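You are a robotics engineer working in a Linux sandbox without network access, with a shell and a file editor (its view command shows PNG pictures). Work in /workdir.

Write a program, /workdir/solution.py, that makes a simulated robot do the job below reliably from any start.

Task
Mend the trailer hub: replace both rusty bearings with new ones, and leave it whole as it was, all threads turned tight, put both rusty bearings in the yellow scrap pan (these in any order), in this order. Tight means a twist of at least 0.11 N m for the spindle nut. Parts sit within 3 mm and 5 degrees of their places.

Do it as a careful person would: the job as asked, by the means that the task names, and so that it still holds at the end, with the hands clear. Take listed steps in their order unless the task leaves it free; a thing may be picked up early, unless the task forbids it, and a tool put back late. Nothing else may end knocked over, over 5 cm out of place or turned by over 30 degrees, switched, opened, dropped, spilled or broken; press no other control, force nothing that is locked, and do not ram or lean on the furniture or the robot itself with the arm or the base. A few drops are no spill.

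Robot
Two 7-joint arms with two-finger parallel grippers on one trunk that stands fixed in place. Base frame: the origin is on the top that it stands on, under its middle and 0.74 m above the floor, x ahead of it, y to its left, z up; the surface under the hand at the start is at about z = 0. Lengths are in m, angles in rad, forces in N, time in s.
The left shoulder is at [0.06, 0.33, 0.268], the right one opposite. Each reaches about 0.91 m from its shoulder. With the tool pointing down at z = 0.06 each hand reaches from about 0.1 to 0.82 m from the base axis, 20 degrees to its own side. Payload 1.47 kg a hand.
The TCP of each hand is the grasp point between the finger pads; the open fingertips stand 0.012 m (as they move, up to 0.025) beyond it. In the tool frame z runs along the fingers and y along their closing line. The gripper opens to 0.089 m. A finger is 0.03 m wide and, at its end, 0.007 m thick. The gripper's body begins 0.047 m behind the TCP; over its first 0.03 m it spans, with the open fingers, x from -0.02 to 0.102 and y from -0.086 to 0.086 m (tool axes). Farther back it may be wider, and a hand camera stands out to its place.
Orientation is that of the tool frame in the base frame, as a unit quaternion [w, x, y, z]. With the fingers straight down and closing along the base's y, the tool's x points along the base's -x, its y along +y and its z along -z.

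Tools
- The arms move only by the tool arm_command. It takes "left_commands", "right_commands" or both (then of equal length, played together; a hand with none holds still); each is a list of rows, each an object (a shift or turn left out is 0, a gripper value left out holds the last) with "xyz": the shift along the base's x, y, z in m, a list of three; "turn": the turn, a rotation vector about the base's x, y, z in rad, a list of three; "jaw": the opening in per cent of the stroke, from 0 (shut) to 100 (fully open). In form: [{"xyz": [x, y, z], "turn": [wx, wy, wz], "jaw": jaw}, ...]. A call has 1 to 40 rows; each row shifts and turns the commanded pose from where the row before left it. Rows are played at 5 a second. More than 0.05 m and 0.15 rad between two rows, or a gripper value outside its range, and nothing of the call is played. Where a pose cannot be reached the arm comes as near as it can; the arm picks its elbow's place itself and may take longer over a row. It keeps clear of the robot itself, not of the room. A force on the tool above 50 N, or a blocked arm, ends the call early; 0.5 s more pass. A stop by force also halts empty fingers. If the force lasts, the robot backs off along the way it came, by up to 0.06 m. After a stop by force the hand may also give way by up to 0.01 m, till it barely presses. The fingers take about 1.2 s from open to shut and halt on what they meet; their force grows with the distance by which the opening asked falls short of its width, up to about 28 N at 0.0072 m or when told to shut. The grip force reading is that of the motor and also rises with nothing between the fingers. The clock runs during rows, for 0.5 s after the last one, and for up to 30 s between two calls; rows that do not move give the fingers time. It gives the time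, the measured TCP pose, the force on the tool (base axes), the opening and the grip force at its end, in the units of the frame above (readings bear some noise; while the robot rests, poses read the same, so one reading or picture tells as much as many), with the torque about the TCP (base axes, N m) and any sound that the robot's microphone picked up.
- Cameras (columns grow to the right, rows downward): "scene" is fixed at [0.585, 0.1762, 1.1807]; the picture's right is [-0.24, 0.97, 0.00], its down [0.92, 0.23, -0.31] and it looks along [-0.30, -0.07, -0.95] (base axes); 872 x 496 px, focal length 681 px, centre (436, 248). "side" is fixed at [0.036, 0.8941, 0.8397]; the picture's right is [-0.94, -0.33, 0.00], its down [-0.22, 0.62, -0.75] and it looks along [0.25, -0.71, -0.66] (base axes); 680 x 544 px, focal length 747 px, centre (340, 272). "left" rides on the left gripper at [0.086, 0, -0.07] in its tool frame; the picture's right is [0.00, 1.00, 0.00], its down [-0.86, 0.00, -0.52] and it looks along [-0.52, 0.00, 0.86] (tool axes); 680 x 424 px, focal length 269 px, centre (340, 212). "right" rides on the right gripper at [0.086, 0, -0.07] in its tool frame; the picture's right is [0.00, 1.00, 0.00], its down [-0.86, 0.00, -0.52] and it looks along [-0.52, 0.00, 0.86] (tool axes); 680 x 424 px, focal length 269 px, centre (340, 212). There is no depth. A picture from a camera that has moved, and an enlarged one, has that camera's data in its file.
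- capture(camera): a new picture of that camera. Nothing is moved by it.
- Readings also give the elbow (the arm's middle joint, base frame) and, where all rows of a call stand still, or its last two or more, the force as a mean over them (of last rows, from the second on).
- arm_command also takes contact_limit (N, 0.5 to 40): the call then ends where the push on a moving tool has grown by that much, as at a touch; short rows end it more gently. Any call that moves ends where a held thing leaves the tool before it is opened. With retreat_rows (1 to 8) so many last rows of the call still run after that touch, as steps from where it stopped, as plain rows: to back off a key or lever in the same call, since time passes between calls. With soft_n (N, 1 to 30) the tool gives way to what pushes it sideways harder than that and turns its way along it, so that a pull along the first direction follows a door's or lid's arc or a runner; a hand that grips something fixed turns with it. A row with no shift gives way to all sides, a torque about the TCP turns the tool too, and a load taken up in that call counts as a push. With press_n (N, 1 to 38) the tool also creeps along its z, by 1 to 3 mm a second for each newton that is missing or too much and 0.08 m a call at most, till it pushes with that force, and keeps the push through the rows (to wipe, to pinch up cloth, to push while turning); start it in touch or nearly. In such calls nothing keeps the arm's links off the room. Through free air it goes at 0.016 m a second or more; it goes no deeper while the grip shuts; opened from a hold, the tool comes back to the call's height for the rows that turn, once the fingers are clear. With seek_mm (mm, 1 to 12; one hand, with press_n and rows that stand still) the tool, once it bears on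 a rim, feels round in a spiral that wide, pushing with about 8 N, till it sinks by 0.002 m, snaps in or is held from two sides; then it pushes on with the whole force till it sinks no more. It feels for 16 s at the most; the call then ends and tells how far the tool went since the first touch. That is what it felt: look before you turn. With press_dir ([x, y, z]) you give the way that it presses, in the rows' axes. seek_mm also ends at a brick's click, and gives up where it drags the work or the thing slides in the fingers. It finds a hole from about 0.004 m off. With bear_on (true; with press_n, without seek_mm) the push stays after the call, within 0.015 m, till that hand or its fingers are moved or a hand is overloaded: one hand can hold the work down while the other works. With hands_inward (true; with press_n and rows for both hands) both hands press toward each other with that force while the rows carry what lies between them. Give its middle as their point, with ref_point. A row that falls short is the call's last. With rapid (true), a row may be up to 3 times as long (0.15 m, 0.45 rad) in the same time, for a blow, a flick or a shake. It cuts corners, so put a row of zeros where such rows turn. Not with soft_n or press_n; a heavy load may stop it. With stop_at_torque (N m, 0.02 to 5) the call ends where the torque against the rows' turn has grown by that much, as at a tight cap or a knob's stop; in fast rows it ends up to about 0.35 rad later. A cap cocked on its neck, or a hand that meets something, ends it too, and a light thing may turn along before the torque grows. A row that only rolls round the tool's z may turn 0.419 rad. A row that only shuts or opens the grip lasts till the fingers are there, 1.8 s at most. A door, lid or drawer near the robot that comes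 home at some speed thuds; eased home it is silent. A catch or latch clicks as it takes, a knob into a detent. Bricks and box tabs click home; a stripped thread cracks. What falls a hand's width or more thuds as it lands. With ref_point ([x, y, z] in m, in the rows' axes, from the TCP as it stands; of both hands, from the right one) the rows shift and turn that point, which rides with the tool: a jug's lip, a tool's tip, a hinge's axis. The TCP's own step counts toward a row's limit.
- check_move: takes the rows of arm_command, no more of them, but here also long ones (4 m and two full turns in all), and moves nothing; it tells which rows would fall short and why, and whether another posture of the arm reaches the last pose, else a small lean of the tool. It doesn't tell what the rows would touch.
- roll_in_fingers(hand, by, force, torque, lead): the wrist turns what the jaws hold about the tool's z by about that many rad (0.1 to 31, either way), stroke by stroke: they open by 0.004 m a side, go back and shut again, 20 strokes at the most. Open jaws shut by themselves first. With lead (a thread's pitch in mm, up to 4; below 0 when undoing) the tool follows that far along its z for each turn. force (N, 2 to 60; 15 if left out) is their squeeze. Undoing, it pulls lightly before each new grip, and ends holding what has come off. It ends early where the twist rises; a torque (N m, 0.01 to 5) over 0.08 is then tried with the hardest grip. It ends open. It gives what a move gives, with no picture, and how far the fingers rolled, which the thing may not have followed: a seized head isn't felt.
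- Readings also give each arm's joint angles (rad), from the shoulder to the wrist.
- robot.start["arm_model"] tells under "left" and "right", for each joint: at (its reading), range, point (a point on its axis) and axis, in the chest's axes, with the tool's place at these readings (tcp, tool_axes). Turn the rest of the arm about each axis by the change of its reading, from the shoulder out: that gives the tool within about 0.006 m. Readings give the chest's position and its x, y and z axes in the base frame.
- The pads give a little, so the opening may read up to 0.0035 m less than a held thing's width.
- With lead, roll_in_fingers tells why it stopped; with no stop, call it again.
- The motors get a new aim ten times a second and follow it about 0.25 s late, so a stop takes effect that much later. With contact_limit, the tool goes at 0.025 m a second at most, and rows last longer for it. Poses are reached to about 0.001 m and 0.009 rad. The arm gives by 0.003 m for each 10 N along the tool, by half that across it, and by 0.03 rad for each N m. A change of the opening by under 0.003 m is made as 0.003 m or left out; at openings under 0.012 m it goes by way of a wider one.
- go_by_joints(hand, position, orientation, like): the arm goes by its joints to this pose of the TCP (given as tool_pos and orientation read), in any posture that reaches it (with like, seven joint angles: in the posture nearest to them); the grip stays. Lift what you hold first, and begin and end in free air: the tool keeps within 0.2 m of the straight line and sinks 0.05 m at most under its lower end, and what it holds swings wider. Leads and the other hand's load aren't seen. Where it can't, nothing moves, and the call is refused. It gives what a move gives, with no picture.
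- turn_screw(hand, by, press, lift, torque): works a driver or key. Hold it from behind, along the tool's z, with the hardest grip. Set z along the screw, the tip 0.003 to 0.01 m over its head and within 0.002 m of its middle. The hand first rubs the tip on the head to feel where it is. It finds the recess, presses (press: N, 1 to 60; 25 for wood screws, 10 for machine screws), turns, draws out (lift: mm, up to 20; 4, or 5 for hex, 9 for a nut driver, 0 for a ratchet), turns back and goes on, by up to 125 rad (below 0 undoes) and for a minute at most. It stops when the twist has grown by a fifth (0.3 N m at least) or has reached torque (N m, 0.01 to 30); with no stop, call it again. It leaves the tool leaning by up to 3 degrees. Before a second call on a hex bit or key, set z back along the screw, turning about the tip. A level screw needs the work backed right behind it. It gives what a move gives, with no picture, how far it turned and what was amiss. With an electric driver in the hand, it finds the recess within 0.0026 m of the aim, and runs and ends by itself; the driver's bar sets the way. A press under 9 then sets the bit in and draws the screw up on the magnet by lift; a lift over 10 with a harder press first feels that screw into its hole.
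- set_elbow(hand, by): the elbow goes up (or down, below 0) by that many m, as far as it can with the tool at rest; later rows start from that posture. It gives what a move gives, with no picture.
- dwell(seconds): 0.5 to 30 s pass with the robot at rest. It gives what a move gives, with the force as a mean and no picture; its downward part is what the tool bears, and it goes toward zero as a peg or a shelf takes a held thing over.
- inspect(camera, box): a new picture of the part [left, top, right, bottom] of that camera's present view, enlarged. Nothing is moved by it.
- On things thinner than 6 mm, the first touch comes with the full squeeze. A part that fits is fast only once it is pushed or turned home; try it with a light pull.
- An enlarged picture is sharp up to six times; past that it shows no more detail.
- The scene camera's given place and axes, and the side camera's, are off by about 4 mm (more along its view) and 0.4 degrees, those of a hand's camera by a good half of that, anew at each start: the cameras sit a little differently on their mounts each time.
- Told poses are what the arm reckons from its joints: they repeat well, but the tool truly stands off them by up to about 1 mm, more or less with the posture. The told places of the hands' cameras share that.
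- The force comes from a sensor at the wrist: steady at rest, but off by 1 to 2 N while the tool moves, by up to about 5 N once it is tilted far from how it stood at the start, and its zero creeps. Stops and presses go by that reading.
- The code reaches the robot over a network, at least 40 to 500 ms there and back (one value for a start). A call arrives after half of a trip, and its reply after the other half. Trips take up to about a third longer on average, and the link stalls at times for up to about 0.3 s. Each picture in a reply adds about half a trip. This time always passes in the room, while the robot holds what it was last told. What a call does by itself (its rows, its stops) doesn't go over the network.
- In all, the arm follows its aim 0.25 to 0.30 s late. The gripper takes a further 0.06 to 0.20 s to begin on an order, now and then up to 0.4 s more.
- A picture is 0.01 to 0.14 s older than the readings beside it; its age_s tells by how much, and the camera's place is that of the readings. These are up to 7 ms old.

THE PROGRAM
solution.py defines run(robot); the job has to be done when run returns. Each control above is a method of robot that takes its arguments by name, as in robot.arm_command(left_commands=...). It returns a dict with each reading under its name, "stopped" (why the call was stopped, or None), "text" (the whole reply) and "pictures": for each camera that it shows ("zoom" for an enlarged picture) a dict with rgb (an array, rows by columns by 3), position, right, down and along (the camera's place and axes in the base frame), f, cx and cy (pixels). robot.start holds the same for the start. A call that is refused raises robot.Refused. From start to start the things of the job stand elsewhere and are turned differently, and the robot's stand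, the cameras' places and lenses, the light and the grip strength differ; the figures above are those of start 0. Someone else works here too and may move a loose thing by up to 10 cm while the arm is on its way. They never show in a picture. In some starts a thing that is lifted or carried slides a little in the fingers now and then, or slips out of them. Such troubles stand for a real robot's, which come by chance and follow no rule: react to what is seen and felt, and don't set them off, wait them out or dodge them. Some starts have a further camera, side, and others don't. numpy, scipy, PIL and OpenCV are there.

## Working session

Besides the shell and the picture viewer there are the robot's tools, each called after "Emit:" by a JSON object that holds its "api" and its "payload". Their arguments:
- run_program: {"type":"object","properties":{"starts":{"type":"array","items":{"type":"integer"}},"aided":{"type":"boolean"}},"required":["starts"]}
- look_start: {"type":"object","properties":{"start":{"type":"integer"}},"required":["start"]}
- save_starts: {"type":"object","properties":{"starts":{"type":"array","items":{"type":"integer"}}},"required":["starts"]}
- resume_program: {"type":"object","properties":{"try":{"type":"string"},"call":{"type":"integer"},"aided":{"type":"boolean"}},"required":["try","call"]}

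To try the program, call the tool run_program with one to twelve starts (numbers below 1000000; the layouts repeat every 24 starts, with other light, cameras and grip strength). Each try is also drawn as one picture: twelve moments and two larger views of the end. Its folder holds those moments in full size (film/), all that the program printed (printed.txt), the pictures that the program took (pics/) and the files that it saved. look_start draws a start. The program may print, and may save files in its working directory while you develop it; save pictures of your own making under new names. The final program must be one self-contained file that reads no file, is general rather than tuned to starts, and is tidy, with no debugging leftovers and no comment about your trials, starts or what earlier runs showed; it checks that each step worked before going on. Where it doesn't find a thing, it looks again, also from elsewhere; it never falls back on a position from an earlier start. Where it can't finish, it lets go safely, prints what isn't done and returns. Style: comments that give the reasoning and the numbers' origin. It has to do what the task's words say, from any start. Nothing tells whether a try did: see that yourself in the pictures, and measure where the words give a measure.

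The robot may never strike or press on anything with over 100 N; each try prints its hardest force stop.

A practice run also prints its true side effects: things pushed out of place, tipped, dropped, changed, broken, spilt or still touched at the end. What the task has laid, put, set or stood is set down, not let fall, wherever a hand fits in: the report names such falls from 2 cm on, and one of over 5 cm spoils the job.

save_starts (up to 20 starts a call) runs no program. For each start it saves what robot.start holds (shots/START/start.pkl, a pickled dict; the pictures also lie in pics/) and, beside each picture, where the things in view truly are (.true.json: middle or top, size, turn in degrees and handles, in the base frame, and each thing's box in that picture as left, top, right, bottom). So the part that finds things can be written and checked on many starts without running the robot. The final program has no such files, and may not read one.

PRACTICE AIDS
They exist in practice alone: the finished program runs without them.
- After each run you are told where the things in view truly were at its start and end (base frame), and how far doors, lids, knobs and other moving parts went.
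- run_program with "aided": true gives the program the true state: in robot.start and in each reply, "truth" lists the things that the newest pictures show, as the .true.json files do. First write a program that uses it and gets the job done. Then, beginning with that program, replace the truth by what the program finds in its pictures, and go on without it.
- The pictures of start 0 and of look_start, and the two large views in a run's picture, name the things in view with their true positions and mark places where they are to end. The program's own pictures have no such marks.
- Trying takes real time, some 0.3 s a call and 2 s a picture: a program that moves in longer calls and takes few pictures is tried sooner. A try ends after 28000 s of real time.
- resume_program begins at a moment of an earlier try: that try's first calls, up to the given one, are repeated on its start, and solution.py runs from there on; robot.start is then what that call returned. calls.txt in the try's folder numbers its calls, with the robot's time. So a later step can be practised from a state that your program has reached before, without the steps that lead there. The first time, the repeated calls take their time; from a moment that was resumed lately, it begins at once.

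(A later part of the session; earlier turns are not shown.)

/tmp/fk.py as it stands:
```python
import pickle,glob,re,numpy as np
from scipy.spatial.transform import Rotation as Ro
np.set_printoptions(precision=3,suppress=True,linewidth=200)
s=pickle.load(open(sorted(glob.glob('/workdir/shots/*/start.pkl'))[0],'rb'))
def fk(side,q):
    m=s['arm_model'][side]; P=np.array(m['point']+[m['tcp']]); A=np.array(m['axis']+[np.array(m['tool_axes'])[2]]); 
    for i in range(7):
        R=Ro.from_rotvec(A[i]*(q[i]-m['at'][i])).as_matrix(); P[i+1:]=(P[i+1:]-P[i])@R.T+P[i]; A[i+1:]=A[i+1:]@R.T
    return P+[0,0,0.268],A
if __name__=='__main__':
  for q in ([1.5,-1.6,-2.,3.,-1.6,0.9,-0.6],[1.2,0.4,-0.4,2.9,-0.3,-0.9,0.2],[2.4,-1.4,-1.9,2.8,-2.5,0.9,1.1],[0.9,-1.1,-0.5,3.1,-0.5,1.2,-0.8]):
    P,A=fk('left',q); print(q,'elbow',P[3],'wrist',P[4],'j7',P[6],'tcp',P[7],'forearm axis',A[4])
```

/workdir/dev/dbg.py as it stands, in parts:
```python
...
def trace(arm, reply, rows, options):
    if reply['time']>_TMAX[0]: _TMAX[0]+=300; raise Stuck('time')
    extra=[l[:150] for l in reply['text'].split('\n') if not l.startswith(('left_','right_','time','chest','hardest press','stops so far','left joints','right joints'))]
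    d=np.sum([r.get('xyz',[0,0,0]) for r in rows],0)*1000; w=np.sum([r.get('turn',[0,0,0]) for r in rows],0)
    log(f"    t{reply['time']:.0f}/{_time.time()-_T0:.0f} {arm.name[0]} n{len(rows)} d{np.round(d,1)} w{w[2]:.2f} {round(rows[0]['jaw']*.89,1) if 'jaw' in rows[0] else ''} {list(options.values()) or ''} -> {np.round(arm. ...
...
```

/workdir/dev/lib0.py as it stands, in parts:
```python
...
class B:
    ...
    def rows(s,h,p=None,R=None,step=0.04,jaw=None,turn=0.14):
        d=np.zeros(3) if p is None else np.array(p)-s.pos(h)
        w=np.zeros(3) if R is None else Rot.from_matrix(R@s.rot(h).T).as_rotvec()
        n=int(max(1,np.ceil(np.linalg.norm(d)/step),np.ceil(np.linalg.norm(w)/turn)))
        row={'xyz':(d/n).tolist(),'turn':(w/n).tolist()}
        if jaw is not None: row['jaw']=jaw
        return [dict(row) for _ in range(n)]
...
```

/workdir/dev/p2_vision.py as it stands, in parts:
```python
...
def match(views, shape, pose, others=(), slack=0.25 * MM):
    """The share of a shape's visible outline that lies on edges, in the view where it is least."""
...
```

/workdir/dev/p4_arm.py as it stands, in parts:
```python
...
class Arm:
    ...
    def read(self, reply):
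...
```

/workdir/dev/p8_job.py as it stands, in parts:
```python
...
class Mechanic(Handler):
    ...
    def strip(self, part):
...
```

```bash
cd /workdir; cat > /tmp/t28.py <<'EOF'
exec(open('/tmp/fk.py').read().split("if __name__")[0])
import sys,itertools
for f in sorted(sum([glob.glob(f'/workdir/runs/{a}*/trace.txt') for a in sys.argv[1:]],[])):
    step=''; rows=[]
    for l in open(f):
        if l.startswith('STEP'): step=l[5:].strip()
        m=re.match(r'    t(\d+)/\d+ (\w) .*-> \[(.*?)\] hd(\S+) .* j\[(.*?)\]',l)
        if m:
            p=np.array(m[3].split(),float)/1000
            q=np.array(m[5].split(),float); side='left' if m[2]=='l' else 'right'
            if abs(q[2])<0.5 and abs(q[1])<1: continue
            P,A=fk(side,q)
            rows.append((step,P[3][2],p,float(m[4]),P[4],P[3],q,m[1],m[2]))
    for st,g in itertools.groupby(rows,key=lambda r:r[0]):
        r=min(g,key=lambda r:r[1])
        if r[1]<0.42: print(f.split('/')[3],r[8],'t'+r[7],st[:26].ljust(26),'tcp',r[2].round(2),'hd',r[3],'W',r[4].round(2),'E',r[5].round(2),r[6])
EOF
python3 /tmp/t28.py 033 034 035
```

```text
033_start48 l t81 finding the hub, the board tcp [0.24 0.35 0.22] hd -1.53 W [0.19 0.31 0.47] E [-0.09  0.1   0.39] [-0.9 -1.3  0.5  2.8  0.5  1.6  0.9]
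033_start48 l t137 finding the new outer bear tcp [0.24 0.2  0.14] hd 2.61 W [0.16 0.2  0.4 ] E [-0.19  0.24  0.41] [-0.2 -1.2  0.8  2.9  0.8  1.3 -0.6]
033_start48 l t274 taking the dust cap off    tcp [0.24 0.17 0.15] hd 2.62 W [0.16 0.15 0.39] E [-0.19  0.21  0.37] [-0.3 -1.3  1.   2.8  0.9  1.5 -0.6]
033_start48 l t363 taking the spindle nut off tcp [0.24 0.35 0.17] hd -2.11 W [0.18 0.3  0.43] E [-0.09  0.09  0.36] [-0.9 -1.4  0.6  2.9  0.6  1.5  0.3]
033_start48 l t683 taking the rusty outer bea tcp [0.24 0.29 0.2 ] hd 3.06 W [0.17 0.28 0.44] E [-0.18  0.23  0.42] [-0.3 -1.2  0.4  2.9  0.4  1.4 -0.3]
033_start48 l t819 taking the hub body off    tcp [0.24 0.35 0.15] hd -3.12 W [0.17 0.31 0.41] E [-0.15  0.19  0.42] [-0.5 -1.2  0.4  3.   0.4  1.3 -0.4]
033_start48 l t867 taking the spacer off      tcp [0.24 0.35 0.2 ] hd -3.03 W [0.18 0.31 0.44] E [-0.14  0.17  0.42] [-0.6 -1.2  0.4  2.9  0.3  1.4 -0.4]
033_start48 l t916 taking the rusty inner bea tcp [0.24 0.34 0.21] hd -1.55 W [0.17 0.15 0.38] E [-0.17  0.15  0.31] [-0.5 -1.5  1.1  2.8  0.3  1.5  1.4]
033_start48 l t972 fitting the new inner bear tcp [0.24 0.35 0.21] hd -3.03 W [0.17 0.4  0.47] E [-0.16  0.48  0.39] [ 0.5 -1.3 -0.5  2.8 -0.4  1.5  0.5]
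033_start48 l t1052 fitting the spacer         tcp [0.24 0.35 0.2 ] hd -3.12 W [0.17 0.38 0.44] E [-0.16  0.48  0.39] [ 0.5 -1.3 -0.5  2.9 -0.4  1.5  0.4]
033_start48 l t2081 fitting the hub body       tcp [0.12 0.54 0.28] hd -2.09 W [0.04 0.53 0.52] E [-0.2   0.47  0.27] [ 0.4 -1.7 -0.6  2.5 -0.8  2.2  1. ]
033_start48 l t2633 fitting the new outer bear tcp [0.24 0.35 0.15] hd -2.88 W [0.17 0.37 0.41] E [-0.18  0.43  0.42] [ 0.3 -1.2 -0.4  3.  -0.4  1.3  0.5]
033_start48 l t2658 fitting the washer         tcp [0.24 0.35 0.2 ] hd -3.03 W [0.17 0.37 0.44] E [-0.17  0.45  0.42] [ 0.4 -1.2 -0.4  2.9 -0.4  1.5  0.4]
033_start48 l t2836 fitting the spindle nut    tcp [0.24 0.35 0.18] hd 1.43 W [0.18 0.4  0.43] E [-0.12  0.56  0.33] [ 0.8 -1.5 -0.7  2.9 -0.7  1.7 -1. ]
033_start48 l t2969 fitting the dust cap       tcp [0.24 0.35 0.2 ] hd -3.04 W [0.17 0.37 0.44] E [-0.17  0.45  0.42] [ 0.4 -1.2 -0.4  2.9 -0.3  1.5  0.4]
033_start49 l t86 finding the hub, the board tcp [0.24 0.25 0.21] hd -2.05 W [0.16 0.25 0.47] E [-0.19  0.26  0.42] [-0.2 -1.2  0.4  2.8  0.4  1.5  1. ]
033_start49 l t323 taking the spindle nut off tcp [0.24 0.25 0.18] hd -1.53 W [0.16 0.24 0.43] E [-0.19  0.22  0.39] [-0.3 -1.3  0.6  2.9  0.6  1.5  1.4]
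033_start50 l t81 finding the hub, the board tcp [0.24 0.25 0.21] hd -2.06 W [0.15 0.25 0.47] E [-0.19  0.28  0.42] [-0.1 -1.2  0.4  2.8  0.4  1.4  1.1]
033_start50 l t383 taking the spindle nut off tcp [0.24 0.25 0.18] hd -1.87 W [0.16 0.24 0.43] E [-0.19  0.28  0.42] [-0.1 -1.2  0.5  2.9  0.4  1.4  1.3]
033_start50 l t720 taking the rusty inner bea tcp [0.24 0.26 0.19] hd 1.3 W [0.21 0.44 0.37] E [-0.13  0.51  0.4 ] [ 0.6 -1.2 -1.   2.9 -0.1  1.3 -1.6]
033_start50 l t838 fitting the new inner bear tcp [0.24 0.25 0.21] hd 2.73 W [0.16 0.23 0.46] E [-0.18  0.2   0.39] [-0.4 -1.3  0.6  2.8  0.6  1.6 -0.6]
033_start50 l t842 fitting the spacer         tcp [0.24 0.25 0.2 ] hd 2.72 W [0.16 0.23 0.46] E [-0.18  0.2   0.39] [-0.4 -1.3  0.6  2.8  0.6  1.5 -0.6]
033_start50 l t921 fitting the hub body       tcp [0.24 0.25 0.22] hd 3.13 W [0.16 0.23 0.46] E [-0.18  0.2   0.39] [-0.4 -1.3  0.6  2.8  0.5  1.6 -0.2]
033_start50 l t954 fitting the new outer bear tcp [0.24 0.25 0.2 ] hd 2.72 W [0.16 0.26 0.44] E [-0.19  0.28  0.42] [-0.1 -1.2  0.4  2.9  0.4  1.4 -0.4]
033_start50 l t1057 fitting the washer         tcp [0.24 0.25 0.21] hd 2.73 W [0.16 0.23 0.46] E [-0.19  0.25  0.42] [-0.2 -1.2  0.5  2.8  0.5  1.5 -0.5]
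033_start50 l t1213 fitting the spindle nut    tcp [0.24 0.25 0.17] hd -1.51 W [0.18 0.24 0.41] E [-0.14  0.11  0.33] [-0.7 -1.5  0.8  2.9  0.8  1.7  1.2]
033_start50 l t1410 fitting the dust cap       tcp [0.24 0.25 0.16] hd 2.88 W [0.16 0.22 0.42] E [-0.19  0.22  0.39] [-0.3 -1.3  0.7  2.9  0.7  1.4 -0.5]
033_start55 l t77 finding the hub, the board tcp [0.24 0.25 0.21] hd -2.09 W [0.15 0.25 0.47] E [-0.19  0.28  0.42] [-0.1 -1.2  0.4  2.8  0.4  1.4  1.1]
033_start55 l t273 taking the spindle nut off tcp [0.24 0.25 0.17] hd 1.1 W [0.19 0.31 0.43] E [-0.06  0.56  0.42] [ 1.  -1.2 -0.5  2.9 -0.5  1.3 -1.2]
033_start55 l t971 fitting the new inner bear tcp [0.24 0.25 0.21] hd 2.72 W [0.16 0.23 0.46] E [-0.18  0.2   0.39] [-0.4 -1.3  0.6  2.8  0.6  1.6 -0.6]
033_start55 l t1012 fitting the spacer         tcp [0.24 0.25 0.24] hd 2.72 W [0.17 0.22 0.49] E [-0.16  0.17  0.39] [-0.5 -1.3  0.6  2.7  0.5  1.7 -0.7]
033_start55 l t1117 fitting the hub body       tcp [0.24 0.25 0.22] hd -1.58 W [0.18 0.22 0.45] E [-0.15  0.14  0.36] [-0.6 -1.4  0.7  2.8  0.6  1.7  1.2]
033_start55 l t1436 fitting the spindle nut    tcp [0.24 0.25 0.17] hd -1.74 W [0.16 0.23 0.42] E [-0.19  0.25  0.41] [-0.2 -1.2  0.6  2.9  0.5  1.4  1.3]
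033_start56 r t150 finding the new outer bear tcp [ 0.21 -0.05  0.14] hd -2.09 W [ 0.13 -0.06  0.38] E [-0.18 -0.23  0.42] [-0.2 -1.1  1.2  2.6  1.   1.4 -0.8]
033_start56 l t379 taking the spindle nut off tcp [0.24 0.25 0.18] hd -1.52 W [0.16 0.23 0.42] E [-0.19  0.25  0.41] [-0.2 -1.2  0.6  2.9  0.5  1.4  1.5]
033_start56 l t831 taking the rusty inner bea tcp [ 0.24 -0.17  0.05] hd 1.85 W [0.26 0.05 0.19] E [0.35 0.38 0.25] [ 2.8 -1.6 -1.8  2.4 -2.4  1.   1.1]
033_start56 l t876 fitting the new inner bear tcp [ 0.2  -0.04  0.04] hd 1.83 W [0.22 0.17 0.19] E [0.31 0.49 0.3 ] [ 2.4 -1.4 -1.9  2.8 -2.5  0.9  1.1]
033_start57 l t80 finding the hub, the board tcp [0.24 0.3  0.21] hd -1.81 W [0.17 0.27 0.47] E [-0.15  0.16  0.39] [-0.6 -1.3  0.5  2.8  0.5  1.6  0.9]
033_start57 l t181 taking the dust cap off    tcp [0.24 0.3  0.21] hd 2.98 W [0.15 0.27 0.48] E [-0.18  0.21  0.39] [-0.4 -1.3  0.4  2.8  0.4  1.5 -0.5]
033_start57 l t308 taking the spindle nut off tcp [0.24 0.3  0.17] hd -1.23 W [0.19 0.25 0.41] E [-0.09  0.08  0.3 ] [-0.9 -1.6  0.8  2.9  0.8  1.8  1.2]
033_start57 l t530 taking the washer off      tcp [0.25 0.13 0.1 ] hd -2.62 W [0.17 0.12 0.33] E [-0.18  0.17  0.36] [-0.4 -1.3  1.3  2.8  1.2  1.5  0.4]
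033_start57 l t544 taking the rusty outer bea tcp [0.24 0.3  0.21] hd 2.98 W [0.17 0.28 0.44] E [-0.16  0.18  0.39] [-0.5 -1.3  0.5  2.9  0.4  1.5 -0.5]
033_start57 l t605 taking the hub body off    tcp [0.24 0.3  0.17] hd 3.13 W [0.18 0.25 0.42] E [-0.15  0.14  0.36] [-0.6 -1.4  0.7  2.9  0.7  1.6 -0.5]
033_start57 l t669 taking the spacer off      tcp [0.24 0.3  0.16] hd 2.88 W [0.17 0.27 0.4 ] E [-0.18  0.2   0.39] [-0.4 -1.3  0.6  3.   0.5  1.4 -0.6]
033_start57 l t724 taking the rusty inner bea tcp [0.24 0.29 0.21] hd -1.84 W [0.1  0.12 0.37] E [-0.2   0.2   0.22] [-0.3 -1.8  1.1  2.8  0.5  1.6  1.1]
033_start57 l t873 fitting the new inner bear tcp [0.24 0.3  0.21] hd 2.97 W [0.22 0.37 0.44] E [0.13 0.61 0.21] [ 1.7 -1.9 -0.7  2.8 -0.8  2.2  1.2]
033_start57 l t885 fitting the spacer         tcp [0.24 0.3  0.21] hd 2.98 W [0.22 0.36 0.45] E [0.1  0.62 0.24] [ 1.6 -1.8 -0.7  2.8 -0.8  2.   1.1]
033_start57 l t945 fitting the hub body       tcp [0.24 0.3  0.21] hd 2.98 W [0.21 0.37 0.45] E [0.01 0.62 0.3 ] [ 1.3 -1.6 -0.7  2.8 -0.7  1.8  0.9]
033_start57 l t1065 fitting the new outer bear tcp [0.24 0.3  0.15] hd 2.89 W [0.19 0.36 0.4 ] E [-0.09  0.57  0.36] [ 0.9 -1.4 -0.7  3.  -0.7  1.5  0.5]
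033_start57 l t1115 fitting the washer         tcp [0.24 0.3  0.19] hd 2.9 W [0.18 0.36 0.44] E [-0.09  0.57  0.36] [ 0.9 -1.4 -0.6  2.9 -0.6  1.6  0.5]
033_start57 l t1198 fitting the spindle nut    tcp [0.24 0.3  0.18] hd 0.94 W [0.21 0.35 0.42] E [0.05 0.63 0.27] [ 1.4 -1.7 -0.8  2.9 -0.8  1.9 -1. ]
033_start57 l t1468 fitting the dust cap       tcp [0.24 0.3  0.19] hd 2.97 W [0.18 0.36 0.44] E [-0.09  0.57  0.36] [ 0.9 -1.4 -0.6  2.9 -0.6  1.6  0.6]
033_start58 l t81 finding the hub, the board tcp [0.24 0.25 0.22] hd -2.06 W [0.16 0.23 0.46] E [-0.19  0.25  0.42] [-0.2 -1.2  0.5  2.8  0.4  1.5  1. ]
033_start58 l t230 taking the dust cap off    tcp [0.24 0.25 0.21] hd 2.73 W [0.15 0.24 0.47] E [-0.19  0.23  0.39] [-0.3 -1.3  0.5  2.8  0.5  1.5 -0.6]
033_start58 l t369 taking the spindle nut off tcp [0.24 0.25 0.18] hd -1.55 W [0.18 0.21 0.43] E [-0.09  0.08  0.27] [-0.9 -1.7  0.8  2.8  0.9  1.9  1. ]
033_start58 l t538 taking the washer off      tcp [0.24 0.25 0.17] hd 2.61 W [0.17 0.22 0.41] E [-0.16  0.14  0.33] [-0.6 -1.5  0.8  2.9  0.8  1.7 -1. ]
033_start58 l t602 taking the rusty outer bea tcp [0.24 0.25 0.17] hd 2.61 W [0.16 0.22 0.42] E [-0.19  0.22  0.39] [-0.3 -1.3  0.7  2.9  0.6  1.5 -0.7]
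033_start58 l t662 taking the hub body off    tcp [0.24 0.25 0.15] hd 3.14 W [0.17 0.2  0.4 ] E [-0.16  0.13  0.29] [-0.6 -1.6  0.9  2.9  0.9  1.7 -0.4]
033_start58 l t707 taking the spacer off      tcp [0.24 0.25 0.18] hd 2.61 W [0.16 0.24 0.43] E [-0.19  0.28  0.42] [-0.1 -1.2  0.5  2.9  0.4  1.4 -0.6]
033_start58 l t767 taking the rusty inner bea tcp [0.24 0.25 0.21] hd 2.72 W [0.17 0.24 0.46] E [-0.18  0.23  0.42] [-0.3 -1.2  0.5  2.8  0.5  1.5 -0.5]
033_start58 l t955 fitting the new inner bear tcp [0.24 0.25 0.21] hd 2.73 W [0.16 0.23 0.46] E [-0.18  0.2   0.39] [-0.4 -1.3  0.6  2.8  0.6  1.6 -0.6]
033_start58 l t959 fitting the spacer         tcp [0.24 0.25 0.21] hd 2.72 W [0.16 0.23 0.46] E [-0.18  0.2   0.39] [-0.4 -1.3  0.6  2.8  0.6  1.6 -0.6]
033_start58 l t1254 fitting the hub body       tcp [0.24 0.25 0.22] hd 3.14 W [0.16 0.23 0.46] E [-0.18  0.2   0.39] [-0.4 -1.3  0.6  2.8  0.5  1.6 -0.2]
033_start58 l t1314 fitting the new outer bear tcp [ 0.31 -0.32  0.05] hd 1.84 W [ 0.24 -0.26  0.28] E [0.08 0.04 0.34] [-1.5 -1.2  2.3  1.   0.8  1.3 -0.4]
033_start58 l t1830 fitting the spindle nut    tcp [0.24 0.25 0.18] hd -1.5 W [0.16 0.22 0.42] E [-0.19  0.19  0.36] [-0.4 -1.4  0.7  2.9  0.7  1.5  1.4]
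033_start60 l t357 taking the spindle nut off tcp [0.24 0.25 0.17] hd 0.83 W [0.19 0.32 0.43] E [-0.08  0.55  0.42] [ 0.9 -1.2 -0.5  2.9 -0.4  1.3 -1.5]
033_start62 l t229 taking the dust cap off    tcp [0.24 0.25 0.16] hd 2.62 W [0.16 0.24 0.39] E [-0.19  0.27  0.41] [-0.1 -1.2  0.6  3.   0.5  1.3 -0.6]
033_start62 l t364 taking the spindle nut off tcp [0.24 0.25 0.18] hd -1.59 W [0.17 0.2  0.43] E [-0.12  0.09  0.27] [-0.8 -1.7  0.8  2.8  0.9  1.9  1. ]
033_start62 l t536 taking the washer off      tcp [0.24 0.25 0.16] hd 2.62 W [0.17 0.22 0.41] E [-0.17  0.16  0.35] [-0.5 -1.4  0.8  2.9  0.8  1.6 -0.9]
033_start64 l t632 taking the spindle nut off tcp [0.24 0.25 0.18] hd -1.51 W [0.16 0.23 0.42] E [-0.19  0.25  0.41] [-0.2 -1.2  0.6  2.9  0.5  1.4  1.5]
033_start64 l t1062 taking the rusty inner bea tcp [ 0.34 -0.09  0.05] hd 1.83 W [0.24 0.06 0.22] E [0.32 0.34 0.41] [ 2.9 -1.  -1.9  2.5  0.6 -0.7 -1.5]
033_start64 l t1144 fitting the new inner bear tcp [0.24 0.25 0.2 ] hd 2.72 W [0.23 0.31 0.43] E [0.16 0.61 0.27] [ 1.8 -1.7 -0.8  2.8 -0.8  2.   1.1]
033_start64 l t1163 fitting the spacer         tcp [0.36 0.24 0.05] hd 2.87 W [0.33 0.32 0.31] E [0.15 0.61 0.24] [ 1.7 -1.7 -1.4  2.7 -1.5  1.7  1. ]
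033_start64 l t1394 fitting the hub body       tcp [0.24 0.25 0.13] hd 1.57 W [0.21 0.32 0.37] E [0.08 0.63 0.26] [ 1.5 -1.7 -1.   3.  -1.1  1.8 -0.2]
033_start64 l t1414 fitting the new outer bear tcp [0.24 0.25 0.2 ] hd 2.72 W [0.22 0.32 0.45] E [0.05 0.61 0.36] [ 1.4 -1.4 -0.7  2.8 -0.7  1.7  0.8]
033_start64 l t1511 fitting the washer         tcp [0.24 0.25 0.2 ] hd 2.62 W [0.19 0.31 0.43] E [-0.06  0.56  0.42] [ 1.  -1.2 -0.5  2.9 -0.4  1.4  0.3]
033_start64 l t1593 fitting the spindle nut    tcp [0.24 0.25 0.18] hd 0.69 W [0.21 0.32 0.41] E [0.05 0.62 0.33] [ 1.4 -1.5 -0.8  2.9 -0.8  1.7 -1.2]
033_start64 l t1829 fitting the dust cap       tcp [0.24 0.25 0.21] hd 2.73 W [0.18 0.31 0.47] E [-0.06  0.56  0.42] [ 1.  -1.2 -0.4  2.8 -0.4  1.5  0.4]
033_start67 l t343 taking the spindle nut off tcp [0.24 0.25 0.18] hd -1.57 W [0.17 0.23 0.42] E [-0.18  0.19  0.39] [-0.4 -1.3  0.7  2.9  0.7  1.5  1.3]
033_start67 l t842 fitting the new inner bear tcp [0.24 0.24 0.2 ] hd -2.1 W [0.07 0.11 0.35] E [-0.23  0.28  0.31] [-0.  -1.5  1.2  2.8  0.4  1.5  1.3]
033_start67 l t927 fitting the spacer         tcp [0.24 0.25 0.16] hd 2.61 W [0.2  0.32 0.42] E [-0.05  0.56  0.41] [ 1.  -1.2 -0.6  2.9 -0.5  1.4  0.4]
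033_start67 l t1212 fitting the hub body       tcp [0.23 0.19 0.2 ] hd 2.09 W [0.2  0.26 0.45] E [0.07 0.59 0.41] [ 1.5 -1.2 -0.6  2.8 -0.6  1.5  0.2]
033_start67 l t1406 fitting the new outer bear tcp [0.24 0.25 0.15] hd 2.61 W [0.2  0.31 0.38] E [-0.03  0.58  0.41] [ 1.1 -1.2 -0.7  3.  -0.6  1.4  0.4]
033_start67 l t1462 fitting the washer         tcp [0.24 0.25 0.19] hd 2.86 W [0.2  0.31 0.42] E [-0.03  0.57  0.41] [ 1.1 -1.2 -0.6  2.9 -0.5  1.4  0.7]
033_start67 l t1585 fitting the spindle nut    tcp [0.24 0.25 0.18] hd 0.76 W [0.21 0.32 0.41] E [0.08 0.63 0.3 ] [ 1.5 -1.6 -0.8  2.9 -0.8  1.8 -1.1]
033_start67 l t1863 fitting the dust cap       tcp [0.24 0.25 0.16] hd 2.87 W [0.19 0.31 0.39] E [-0.05  0.56  0.41] [ 1.  -1.2 -0.6  3.  -0.6  1.3  0.7]
033_start69 l t72 finding the hub, the board tcp [0.24 0.25 0.22] hd 1.24 W [0.18 0.31 0.47] E [-0.06  0.56  0.42] [ 1.  -1.2 -0.4  2.8 -0.4  1.5 -1.1]
033_start69 l t453 taking the spindle nut off tcp [0.24 0.25 0.17] hd 0.72 W [0.19 0.32 0.43] E [-0.08  0.55  0.42] [ 0.9 -1.2 -0.5  2.9 -0.4  1.3 -1.6]
033_start69 l t977 taking the rusty inner bea tcp [ 0.24 -0.17  0.06] hd 1.84 W [0.25 0.03 0.22] E [0.35 0.35 0.33] [ 2.9 -1.3 -1.8  2.4 -2.3  0.8  1.2]
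033_start69 l t1047 fitting the new inner bear tcp [ 0.22 -0.1   0.04] hd 1.31 W [ 0.23 -0.04  0.28] E [0.35 0.29 0.32] [ 3.1 -1.4 -1.6  2.2 -1.4  1.5  0.2]
033_start69 l t1187 fitting the spacer         tcp [0.41 0.18 0.04] hd 2.72 W [0.28 0.36 0.17] E [0.09 0.63 0.3 ] [ 1.5 -1.4 -2.   2.8 -2.4  0.5  1. ]
033_start69 l t1365 fitting the hub body       tcp [0.24 0.25 0.17] hd -3.14 W [0.21 0.32 0.42] E [-0.01  0.6   0.39] [ 1.2 -1.3 -0.7  2.9 -0.6  1.5  1. ]
033_start69 l t1374 fitting the new outer bear tcp [0.24 0.25 0.2 ] hd 2.72 W [0.21 0.31 0.46] E [0.02 0.6  0.39] [ 1.3 -1.3 -0.6  2.8 -0.6  1.6  0.7]
033_start69 l t1569 fitting the spindle nut    tcp [0.24 0.25 0.18] hd 0.35 W [0.21 0.32 0.41] E [0.05 0.62 0.33] [ 1.4 -1.5 -0.8  2.9 -0.8  1.7 -1.5]
033_start69 l t1813 fitting the dust cap       tcp [0.24 0.25 0.22] hd 2.62 W [0.19 0.32 0.47] E [-0.08  0.54  0.42] [ 0.9 -1.2 -0.4  2.8 -0.4  1.4  0.3]
034_start72 l t78 finding the hub, the board tcp [0.24 0.35 0.22] hd -3.04 W [0.17 0.29 0.48] E [-0.09  0.09  0.36] [-0.9 -1.4  0.5  2.8  0.5  1.6 -0.6]
034_start72 l t219 taking the dust cap off    tcp [0.24 0.35 0.22] hd -3.03 W [0.18 0.3  0.47] E [-0.14  0.17  0.42] [-0.6 -1.2  0.4  2.8  0.3  1.5 -0.4]
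034_start72 l t312 taking the spindle nut off tcp [0.24 0.35 0.17] hd -1.07 W [0.18 0.3  0.43] E [-0.09  0.09  0.36] [-0.9 -1.4  0.6  2.9  0.6  1.6  1.3]
< truncated lines 99-185 >
....23 0.46] E [-0.18  0.2   0.39] [-0.4 -1.3  0.6  2.8  0.6  1.6 -0.6]
034_start82 l t1080 fitting the spacer         tcp [0.21 0.14 0.12] hd -2.62 W [0.13 0.15 0.36] E [-0.21  0.23  0.34] [-0.2 -1.4  1.1  2.9  1.   1.5  0.6]
034_start82 l t1373 fitting the hub body       tcp [0.24 0.25 0.17] hd -3.13 W [0.16 0.24 0.43] E [-0.19  0.28  0.42] [-0.1 -1.2  0.5  2.9  0.5  1.3 -0. ]
034_start82 l t1500 fitting the new outer bear tcp [ 0.31 -0.32  0.05] hd 1.83 W [ 0.31 -0.24  0.27] E [0.23 0.1  0.34] [ 0.8  1.2  0.8  1.  -0.7  1.3  0.2]
034_start82 l t1744 fitting the spindle nut    tcp [0.24 0.25 0.18] hd -1.59 W [0.17 0.22 0.41] E [-0.17  0.16  0.35] [-0.5 -1.4  0.8  2.9  0.7  1.6  1.2]
034_start82 l t1901 fitting the dust cap       tcp [0.24 0.25 0.21] hd 2.73 W [0.15 0.25 0.47] E [-0.19  0.28  0.42] [-0.1 -1.2  0.4  2.8  0.4  1.4 -0.4]
034_start83 l t276 taking the dust cap off    tcp [0.24 0.25 0.19] hd 2.62 W [0.16 0.24 0.43] E [-0.19  0.28  0.42] [-0.1 -1.2  0.5  2.9  0.4  1.4 -0.6]
034_start83 l t418 taking the spindle nut off tcp [0.24 0.25 0.18] hd -1.58 W [0.18 0.24 0.41] E [-0.12  0.09  0.3 ] [-0.8 -1.6  0.8  2.9  0.9  1.8  1. ]
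034_start83 l t643 taking the washer off      tcp [0.22 0.12 0.12] hd -2.62 W [0.14 0.12 0.35] E [-0.19  0.17  0.25] [-0.4 -1.7  1.2  2.8  1.2  1.8  0.5]
034_start83 l t697 taking the rusty outer bea tcp [0.24 0.25 0.17] hd 2.61 W [0.16 0.23 0.42] E [-0.19  0.25  0.41] [-0.2 -1.2  0.6  2.9  0.6  1.4 -0.7]
034_start83 l t764 taking the hub body off    tcp [0.24 0.25 0.17] hd 3.13 W [0.17 0.22 0.41] E [-0.16  0.14  0.33] [-0.6 -1.5  0.8  2.9  0.8  1.6 -0.4]
034_start83 l t877 taking the spacer off      tcp [0.24 0.25 0.16] hd 2.61 W [0.16 0.25 0.39] E [-0.19  0.25  0.41] [-0.2 -1.2  0.6  3.   0.5  1.4 -0.6]
034_start83 l t917 taking the rusty inner bea tcp [0.24 0.25 0.21] hd 2.73 W [0.16 0.23 0.46] E [-0.19  0.25  0.42] [-0.2 -1.2  0.5  2.8  0.5  1.5 -0.5]
034_start83 l t1077 fitting the new inner bear tcp [0.24 0.25 0.21] hd 2.72 W [0.16 0.23 0.46] E [-0.18  0.2   0.39] [-0.4 -1.3  0.6  2.8  0.6  1.6 -0.6]
034_start83 l t1206 fitting the spacer         tcp [0.18 0.17 0.13] hd 1.05 W [0.09 0.14 0.35] E [-0.22  0.31  0.37] [ 0.1 -1.3  1.1  2.9  0.7  1.4 -1.7]
034_start83 l t2024 fitting the spindle nut    tcp [0.24 0.25 0.18] hd -1.87 W [0.16 0.24 0.43] E [-0.19  0.28  0.42] [-0.1 -1.2  0.5  2.9  0.4  1.3  1.3]
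035_start76 l t332 taking the spindle nut off tcp [0.24 0.25 0.17] hd 0.74 W [0.2  0.31 0.42] E [-0.03  0.57  0.41] [ 1.1 -1.2 -0.6  2.9 -0.5  1.4 -1.5]
035_start76 l t925 taking the rusty inner bea tcp [0.24 0.26 0.2 ] hd 1.29 W [0.22 0.44 0.35] E [-0.12  0.54  0.37] [ 0.7 -1.3 -1.1  2.9 -0.2  1.4 -1.5]
035_start76 l t1092 fitting the new inner bear tcp [0.24 0.25 0.21] hd 2.72 W [0.16 0.23 0.46] E [-0.18  0.2   0.39] [-0.4 -1.3  0.6  2.8  0.6  1.6 -0.6]
035_start76 l t1097 fitting the spacer         tcp [0.24 0.25 0.2 ] hd 2.72 W [0.16 0.23 0.46] E [-0.18  0.2   0.39] [-0.4 -1.3  0.6  2.8  0.6  1.6 -0.6]
035_start76 l t1232 fitting the hub body       tcp [0.24 0.25 0.2 ] hd 3.13 W [0.15 0.22 0.46] E [-0.19  0.22  0.39] [-0.3 -1.3  0.6  2.8  0.5  1.5 -0.2]
035_start76 l t1319 fitting the new outer bear tcp [0.24 0.25 0.23] hd 2.71 W [0.16 0.25 0.47] E [-0.19  0.26  0.42] [-0.2 -1.2  0.4  2.8  0.4  1.5 -0.5]
035_start76 l t1804 fitting the spindle nut    tcp [0.24 0.25 0.17] hd -1.66 W [0.16 0.22 0.42] E [-0.19  0.19  0.36] [-0.4 -1.4  0.7  2.9  0.7  1.5  1.2]
035_start76 l t2090 fitting the dust cap       tcp [0.24 0.25 0.21] hd 2.88 W [0.15 0.25 0.47] E [-0.19  0.28  0.42] [-0.1 -1.2  0.4  2.8  0.4  1.5 -0.3]
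035_start84 l t341 taking the spindle nut off tcp [0.24 0.25 0.17] hd 0.87 W [0.2  0.32 0.42] E [-0.05  0.56  0.41] [ 1.  -1.2 -0.6  2.9 -0.5  1.4 -1.4]
035_start84 l t751 taking the rusty inner bea tcp [0.24 0.26 0.19] hd 1.3 W [0.22 0.44 0.35] E [-0.12  0.54  0.37] [ 0.7 -1.3 -1.1  2.9 -0.2  1.3 -1.5]
035_start84 l t910 fitting the new inner bear tcp [0.24 0.26 0.21] hd 1.31 W [0.23 0.48 0.35] E [-0.08  0.59  0.25] [ 0.9 -1.7 -1.2  2.8 -0.5  1.5 -1.2]
035_start84 l t1622 fitting the spindle nut    tcp [0.24 0.25 0.18] hd 0.58 W [0.23 0.33 0.43] E [0.08 0.62 0.33] [ 1.5 -1.5 -0.8  2.8 -0.8  1.7 -1.3]
035_start84 l t1893 fitting the dust cap       tcp [0.24 0.25 0.16] hd 2.6 W [0.19 0.31 0.39] E [-0.05  0.56  0.41] [ 1.  -1.2 -0.6  3.  -0.5  1.3  0.4]
035_start85 l t435 taking the spindle nut off tcp [0.24 0.25 0.18] hd -1.54 W [0.16 0.23 0.42] E [-0.19  0.25  0.41] [-0.2 -1.2  0.6  2.9  0.5  1.4  1.5]
035_start85 l t757 taking the rusty inner bea tcp [0.24 0.26 0.19] hd 1.31 W [0.21 0.44 0.37] E [-0.13  0.51  0.4 ] [ 0.6 -1.2 -1.   2.9 -0.1  1.3 -1.7]
035_start85 l t1025 fitting the new inner bear tcp [0.24 0.25 0.21] hd 2.72 W [0.16 0.23 0.46] E [-0.18  0.2   0.39] [-0.4 -1.3  0.6  2.8  0.6  1.6 -0.6]
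035_start85 l t1029 fitting the spacer         tcp [0.24 0.25 0.21] hd 2.72 W [0.16 0.23 0.46] E [-0.18  0.2   0.39] [-0.4 -1.3  0.6  2.8  0.6  1.5 -0.6]
035_start85 l t1131 fitting the hub body       tcp [0.24 0.25 0.21] hd 3.14 W [0.15 0.24 0.47] E [-0.19  0.23  0.39] [-0.3 -1.3  0.5  2.8  0.5  1.5 -0.2]
035_start85 l t1161 fitting the new outer bear tcp [0.24 0.25 0.2 ] hd 2.72 W [0.16 0.26 0.44] E [-0.19  0.28  0.42] [-0.1 -1.2  0.4  2.9  0.4  1.4 -0.4]
035_start85 l t1692 fitting the spindle nut    tcp [0.24 0.25 0.18] hd 0.55 W [0.21 0.31 0.41] E [0.08 0.62 0.33] [ 1.5 -1.5 -0.8  2.9 -0.8  1.7 -1.3]
035_start85 l t1949 fitting the dust cap       tcp [0.24 0.25 0.2 ] hd 2.62 W [0.2  0.32 0.46] E [-0.06  0.56  0.42] [ 1.  -1.2 -0.5  2.8 -0.4  1.4  0.3]
035_start86 l t77 finding the hub, the board tcp [0.24 0.25 0.22] hd -2.06 W [0.16 0.25 0.47] E [-0.19  0.26  0.42] [-0.2 -1.2  0.4  2.8  0.4  1.5  1.1]
035_start86 l t304 taking the spindle nut off tcp [0.24 0.25 0.18] hd -1.58 W [0.16 0.24 0.43] E [-0.19  0.22  0.39] [-0.3 -1.3  0.6  2.9  0.6  1.4  1.4]
035_start86 l t749 fitting the new inner bear tcp [ 0.2  -0.06  0.07] hd 1.83 W [0.09 0.06 0.26] E [0.35 0.29 0.2 ] [ 3.1 -1.8 -1.6  2.7  0.7 -1.5 -1.9]
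035_start86 l t863 fitting the spacer         tcp [0.24 0.25 0.2 ] hd 2.72 W [0.16 0.23 0.46] E [-0.18  0.2   0.39] [-0.4 -1.3  0.6  2.8  0.6  1.6 -0.6]
035_start86 l t947 fitting the hub body       tcp [0.24 0.25 0.21] hd 3.14 W [0.15 0.22 0.46] E [-0.19  0.22  0.39] [-0.3 -1.3  0.6  2.8  0.5  1.5 -0.2]
035_start86 l t1006 fitting the new outer bear tcp [0.24 0.25 0.19] hd 2.36 W [0.15 0.25 0.44] E [-0.2   0.31  0.42] [-0.  -1.2  0.4  2.9  0.4  1.4 -0.7]
035_start86 l t1078 fitting the washer         tcp [0.24 0.25 0.16] hd 2.61 W [0.16 0.25 0.4 ] E [-0.19  0.28  0.42] [-0.1 -1.2  0.5  3.   0.4  1.3 -0.5]
035_start86 l t1338 fitting the spindle nut    tcp [0.24 0.25 0.18] hd -1.52 W [0.17 0.23 0.41] E [-0.14  0.11  0.3 ] [-0.7 -1.6  0.8  2.9  0.8  1.7  1.2]
035_start86 l t1622 fitting the dust cap       tcp [0.24 0.25 0.16] hd 2.61 W [0.16 0.25 0.4 ] E [-0.19  0.28  0.42] [-0.1 -1.2  0.5  3.   0.5  1.3 -0.6]
035_start87 l t342 taking the spindle nut off tcp [0.24 0.25 0.17] hd -1.57 W [0.17 0.23 0.42] E [-0.18  0.19  0.39] [-0.4 -1.3  0.7  2.9  0.6  1.5  1.3]
035_start87 l t702 taking the hub body off    tcp [0.24 0.25 0.12] hd -3.14 W [0.16 0.23 0.38] E [-0.19  0.25  0.41] [-0.2 -1.2  0.7  3.   0.7  1.2 -0.1]
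035_start87 l t761 taking the spacer off      tcp [0.24 0.25 0.12] hd 2.62 W [0.16 0.23 0.38] E [-0.19  0.25  0.41] [-0.2 -1.2  0.7  3.   0.7  1.3 -0.6]
035_start87 l t810 taking the rusty inner bea tcp [0.24 0.25 0.21] hd 2.73 W [0.16 0.23 0.46] E [-0.17  0.17  0.36] [-0.5 -1.4  0.6  2.8  0.6  1.6 -0.7]
035_start87 l t916 fitting the new inner bear tcp [0.24 0.26 0.2 ] hd 1.31 W [0.23 0.48 0.35] E [-0.08  0.59  0.25] [ 0.9 -1.7 -1.2  2.8 -0.5  1.5 -1.2]
035_start87 l t1091 fitting the new outer bear tcp [0.24 0.25 0.2 ] hd 2.73 W [0.18 0.31 0.44] E [-0.08  0.54  0.42] [ 0.9 -1.2 -0.4  2.9 -0.4  1.4  0.4]
035_start87 l t1596 fitting the spindle nut    tcp [0.24 0.25 0.18] hd -1.53 W [0.17 0.23 0.42] E [-0.17  0.17  0.36] [-0.5 -1.4  0.7  2.9  0.7  1.6  1.3]
035_start88 l t74 finding the hub, the board tcp [0.24 0.25 0.22] hd 1.23 W [0.18 0.31 0.47] E [-0.06  0.56  0.42] [ 1.  -1.2 -0.4  2.8 -0.4  1.5 -1.1]
035_start88 l t368 taking the spindle nut off tcp [0.24 0.25 0.18] hd -1.5 W [0.16 0.23 0.42] E [-0.19  0.25  0.41] [-0.2 -1.2  0.6  2.9  0.6  1.4  1.5]
035_start88 l t805 fitting the new inner bear tcp [0.24 0.26 0.2 ] hd 1.31 W [0.23 0.48 0.35] E [-0.08  0.59  0.25] [ 0.9 -1.7 -1.2  2.8 -0.5  1.5 -1.2]
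035_start89 l t367 taking the spindle nut off tcp [0.24 0.25 0.18] hd -1.57 W [0.16 0.23 0.42] E [-0.19  0.25  0.41] [-0.2 -1.2  0.6  2.9  0.5  1.4  1.5]
035_start89 l t902 fitting the new inner bear tcp [ 0.23 -0.09  0.05] hd 1.85 W [0.11 0.04 0.23] E [0.35 0.29 0.25] [ 3.1 -1.6 -1.7  2.6  0.7 -1.3 -1.8]
035_start89 l t972 fitting the spacer         tcp [0.24 0.25 0.2 ] hd 2.72 W [0.16 0.23 0.46] E [-0.18  0.2   0.39] [-0.4 -1.3  0.6  2.8  0.6  1.6 -0.6]
035_start89 l t1087 fitting the hub body       tcp [0.24 0.25 0.13] hd 3.14 W [0.16 0.23 0.38] E [-0.19  0.25  0.41] [-0.2 -1.2  0.7  3.   0.7  1.3 -0.1]
035_start89 l t1228 fitting the new outer bear tcp [0.24 0.25 0.15] hd 2.62 W [0.19 0.31 0.39] E [0.   0.61 0.36] [-1.9  1.4  2.4  3.  -0.7  1.5  0.6]
035_start89 l t1277 fitting the washer         tcp [0.24 0.25 0.2 ] hd 2.72 W [0.16 0.23 0.46] E [-0.18  0.2   0.39] [-0.4 -1.3  0.6  2.8  0.6  1.6 -0.6]
035_start89 l t1560 fitting the spindle nut    tcp [0.24 0.25 0.18] hd -1.75 W [0.16 0.22 0.42] E [-0.19  0.19  0.36] [-0.4 -1.4  0.7  2.9  0.7  1.6  1.1]
035_start89 l t1874 fitting the dust cap       tcp [0.24 0.24 0.22] hd 2.84 W [0.16 0.23 0.46] E [-0.19  0.25  0.42] [-0.2 -1.2  0.5  2.8  0.5  1.5 -0.3]
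035_start90 l t83 finding the hub, the board tcp [0.24 0.35 0.22] hd -1.53 W [0.19 0.31 0.47] E [-0.09  0.1   0.39] [-0.9 -1.3  0.5  2.8  0.5  1.6  0.9]
035_start90 l t240 taking the dust cap off    tcp [0.24 0.35 0.22] hd -3.04 W [0.18 0.3  0.47] E [-0.14  0.17  0.42] [-0.6 -1.2  0.4  2.8  0.3  1.5 -0.4]
035_start90 l t350 taking the spindle nut off tcp [0.24 0.35 0.17] hd -2.08 W [0.18 0.3  0.43] E [-0.09  0.09  0.36] [-0.9 -1.4  0.6  2.9  0.6  1.6  0.3]
035_start90 l t856 taking the rusty inner bea tcp [0.24 0.34 0.21] hd -1.55 W [0.17 0.15 0.38] E [-0.16  0.13  0.25] [-0.6 -1.7  1.1  2.8  0.4  1.6  1.2]
035_start90 l t912 fitting the new inner bear tcp [0.24 0.35 0.2 ] hd -3.03 W [0.17 0.39 0.44] E [-0.14  0.53  0.36] [ 0.7 -1.4 -0.6  2.9 -0.5  1.6  0.6]
035_start90 l t1152 fitting the spacer         tcp [0.24 0.35 0.16] hd -3.13 W [0.17 0.3  0.41] E [-0.15  0.16  0.39] [-0.6 -1.3  0.5  3.   0.4  1.4 -0.5]
035_start90 l t1167 fitting the hub body       tcp [0.23 0.21 0.12] hd 2.92 W [0.16 0.22 0.36] E [-0.19  0.21  0.38] [-0.3 -1.3  0.9  3.   0.9  1.4 -0.3]
035_start90 l t1516 fitting the spindle nut    tcp [0.24 0.35 0.18] hd -1.25 W [0.17 0.31 0.41] E [-0.13  0.14  0.39] [-0.7 -1.3  0.5  3.   0.5  1.4  1.3]
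035_start91 l t77 finding the hub, the board tcp [0.24 0.25 0.22] hd -2.06 W [0.16 0.25 0.47] E [-0.19  0.26  0.42] [-0.2 -1.2  0.4  2.8  0.4  1.5  1.1]
035_start91 l t326 taking the dust cap off    tcp [0.24 0.25 0.15] hd 2.61 W [0.16 0.25 0.4 ] E [-0.19  0.28  0.42] [-0.1 -1.2  0.5  3.   0.5  1.3 -0.5]
035_start91 l t439 taking the spindle nut off tcp [0.24 0.25 0.17] hd -1.55 W [0.17 0.23 0.41] E [-0.14  0.11  0.3 ] [-0.7 -1.6  0.8  2.9  0.9  1.8  1.1]
035_start91 l t556 taking the washer off      tcp [0.24 0.25 0.2 ] hd 2.73 W [0.16 0.21 0.45] E [-0.17  0.17  0.36] [-0.5 -1.4  0.7  2.8  0.6  1.6 -0.7]
035_start91 l t659 taking the rusty outer bea tcp [0.24 0.25 0.22] hd 2.73 W [0.16 0.23 0.46] E [-0.17  0.17  0.36] [-0.5 -1.4  0.6  2.8  0.6  1.7 -0.7]
035_start91 l t701 taking the hub body off    tcp [0.24 0.25 0.15] hd 3.14 W [0.18 0.22 0.4 ] E [-0.14  0.11  0.29] [-0.7 -1.6  0.9  2.9  0.9  1.7 -0.5]
035_start91 l t1885 taking the spacer off      tcp [0.24 0.25 0.2 ] hd 2.73 W [0.16 0.26 0.44] E [-0.19  0.28  0.42] [-0.1 -1.2  0.4  2.9  0.4  1.4 -0.4]
035_start91 l t1946 taking the rusty inner bea tcp [0.24 0.25 0.21] hd 2.72 W [0.17 0.24 0.46] E [-0.18  0.23  0.42] [-0.3 -1.2  0.5  2.8  0.5  1.5 -0.5]
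035_start91 l t2031 fitting the new inner bear tcp [ 0.23 -0.09  0.05] hd 1.83 W [0.11 0.04 0.23] E [0.35 0.29 0.28] [ 3.1 -1.5 -1.7  2.6  0.7 -1.3 -1.7]
035_start91 l t2141 fitting the spacer         tcp [0.24 0.25 0.24] hd 2.73 W [0.16 0.22 0.49] E [-0.16  0.15  0.36] [-0.6 -1.4  0.6  2.7  0.6  1.7 -0.8]
035_start91 l t2660 fitting the new outer bear tcp [ 0.34 -0.27  0.05] hd 2.09 W [ 0.32 -0.19  0.28] E [0.24 0.13 0.39] [ 0.7  1.   0.7  1.3 -0.7  1.1  0.4]
035_start91 l t2956 fitting the spindle nut    tcp [0.24 0.25 0.18] hd -1.61 W [0.17 0.23 0.42] E [-0.17  0.17  0.36] [-0.5 -1.4  0.7  2.9  0.7  1.6  1.2]
035_start92 l t301 taking the spindle nut off tcp [0.24 0.25 0.18] hd -1.5 W [0.16 0.23 0.42] E [-0.19  0.25  0.41] [-0.2 -1.2  0.6  2.9  0.5  1.4  1.6]
035_start92 l t667 taking the rusty inner bea tcp [0.24 0.26 0.19] hd 1.3 W [0.21 0.44 0.37] E [-0.13  0.51  0.4 ] [ 0.6 -1.2 -1.   2.9 -0.1  1.3 -1.7]
035_start92 l t829 fitting the new inner bear tcp [ 0.21 -0.08  0.06] hd 1.83 W [0.09 0.06 0.26] E [0.35 0.29 0.23] [ 3.1 -1.7 -1.6  2.7  0.7 -1.4 -1.8]
035_start92 l t947 fitting the spacer         tcp [0.24 0.25 0.2 ] hd 2.72 W [0.16 0.23 0.46] E [-0.18  0.2   0.39] [-0.4 -1.3  0.6  2.8  0.6  1.6 -0.6]
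035_start92 l t1027 fitting the hub body       tcp [0.24 0.25 0.22] hd 3.14 W [0.16 0.23 0.46] E [-0.18  0.2   0.39] [-0.4 -1.3  0.6  2.8  0.5  1.6 -0.2]
035_start92 l t1094 fitting the new outer bear tcp [0.24 0.25 0.2 ] hd 2.88 W [0.16 0.26 0.44] E [-0.19  0.28  0.42] [-0.1 -1.2  0.4  2.9  0.4  1.4 -0.2]
035_start92 l t1498 fitting the spindle nut    tcp [0.24 0.25 0.17] hd 0.67 W [0.24 0.33 0.42] E [0.15 0.61 0.24] [-1.4  1.8  2.3  2.8 -0.9  2.  -1. ]
035_start92 l t1706 fitting the dust cap       tcp [0.24 0.25 0.16] hd 2.88 W [0.16 0.22 0.42] E [-0.19  0.22  0.39] [-0.3 -1.3  0.7  2.9  0.7  1.4 -0.5]
035_start93 l t87 finding the hub, the board tcp [0.24 0.25 0.21] hd -2.08 W [0.16 0.23 0.46] E [-0.19  0.25  0.42] [-0.2 -1.2  0.5  2.8  0.4  1.5  1. ]
035_start93 l t440 taking the spindle nut off tcp [0.24 0.25 0.18] hd -1.57 W [0.17 0.23 0.42] E [-0.18  0.19  0.39] [-0.4 -1.3  0.7  2.9  0.6  1.5  1.3]
035_start93 l t1011 taking the rusty inner bea tcp [ 0.26 -0.09  0.05] hd 1.83 W [0.13 0.05 0.22] E [0.34 0.29 0.36] [ 3.1 -1.2 -1.8  2.6  0.7 -1.  -1.4]
035_start93 l t1188 fitting the new inner bear tcp [0.24 0.25 0.21] hd 2.73 W [0.16 0.23 0.46] E [-0.18  0.2   0.39] [-0.4 -1.3  0.6  2.8  0.6  1.6 -0.6]
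035_start93 l t1193 fitting the spacer         tcp [0.24 0.25 0.2 ] hd 2.72 W [0.16 0.23 0.46] E [-0.18  0.2   0.39] [-0.4 -1.3  0.6  2.8  0.6  1.5 -0.6]
035_start94 l t1749 fitting the spindle nut    tcp [0.24 0.25 0.18] hd -1.74 W [0.16 0.24 0.43] E [-0.19  0.28  0.42] [-0.1 -1.2  0.5  2.9  0.5  1.3  1.4]
```

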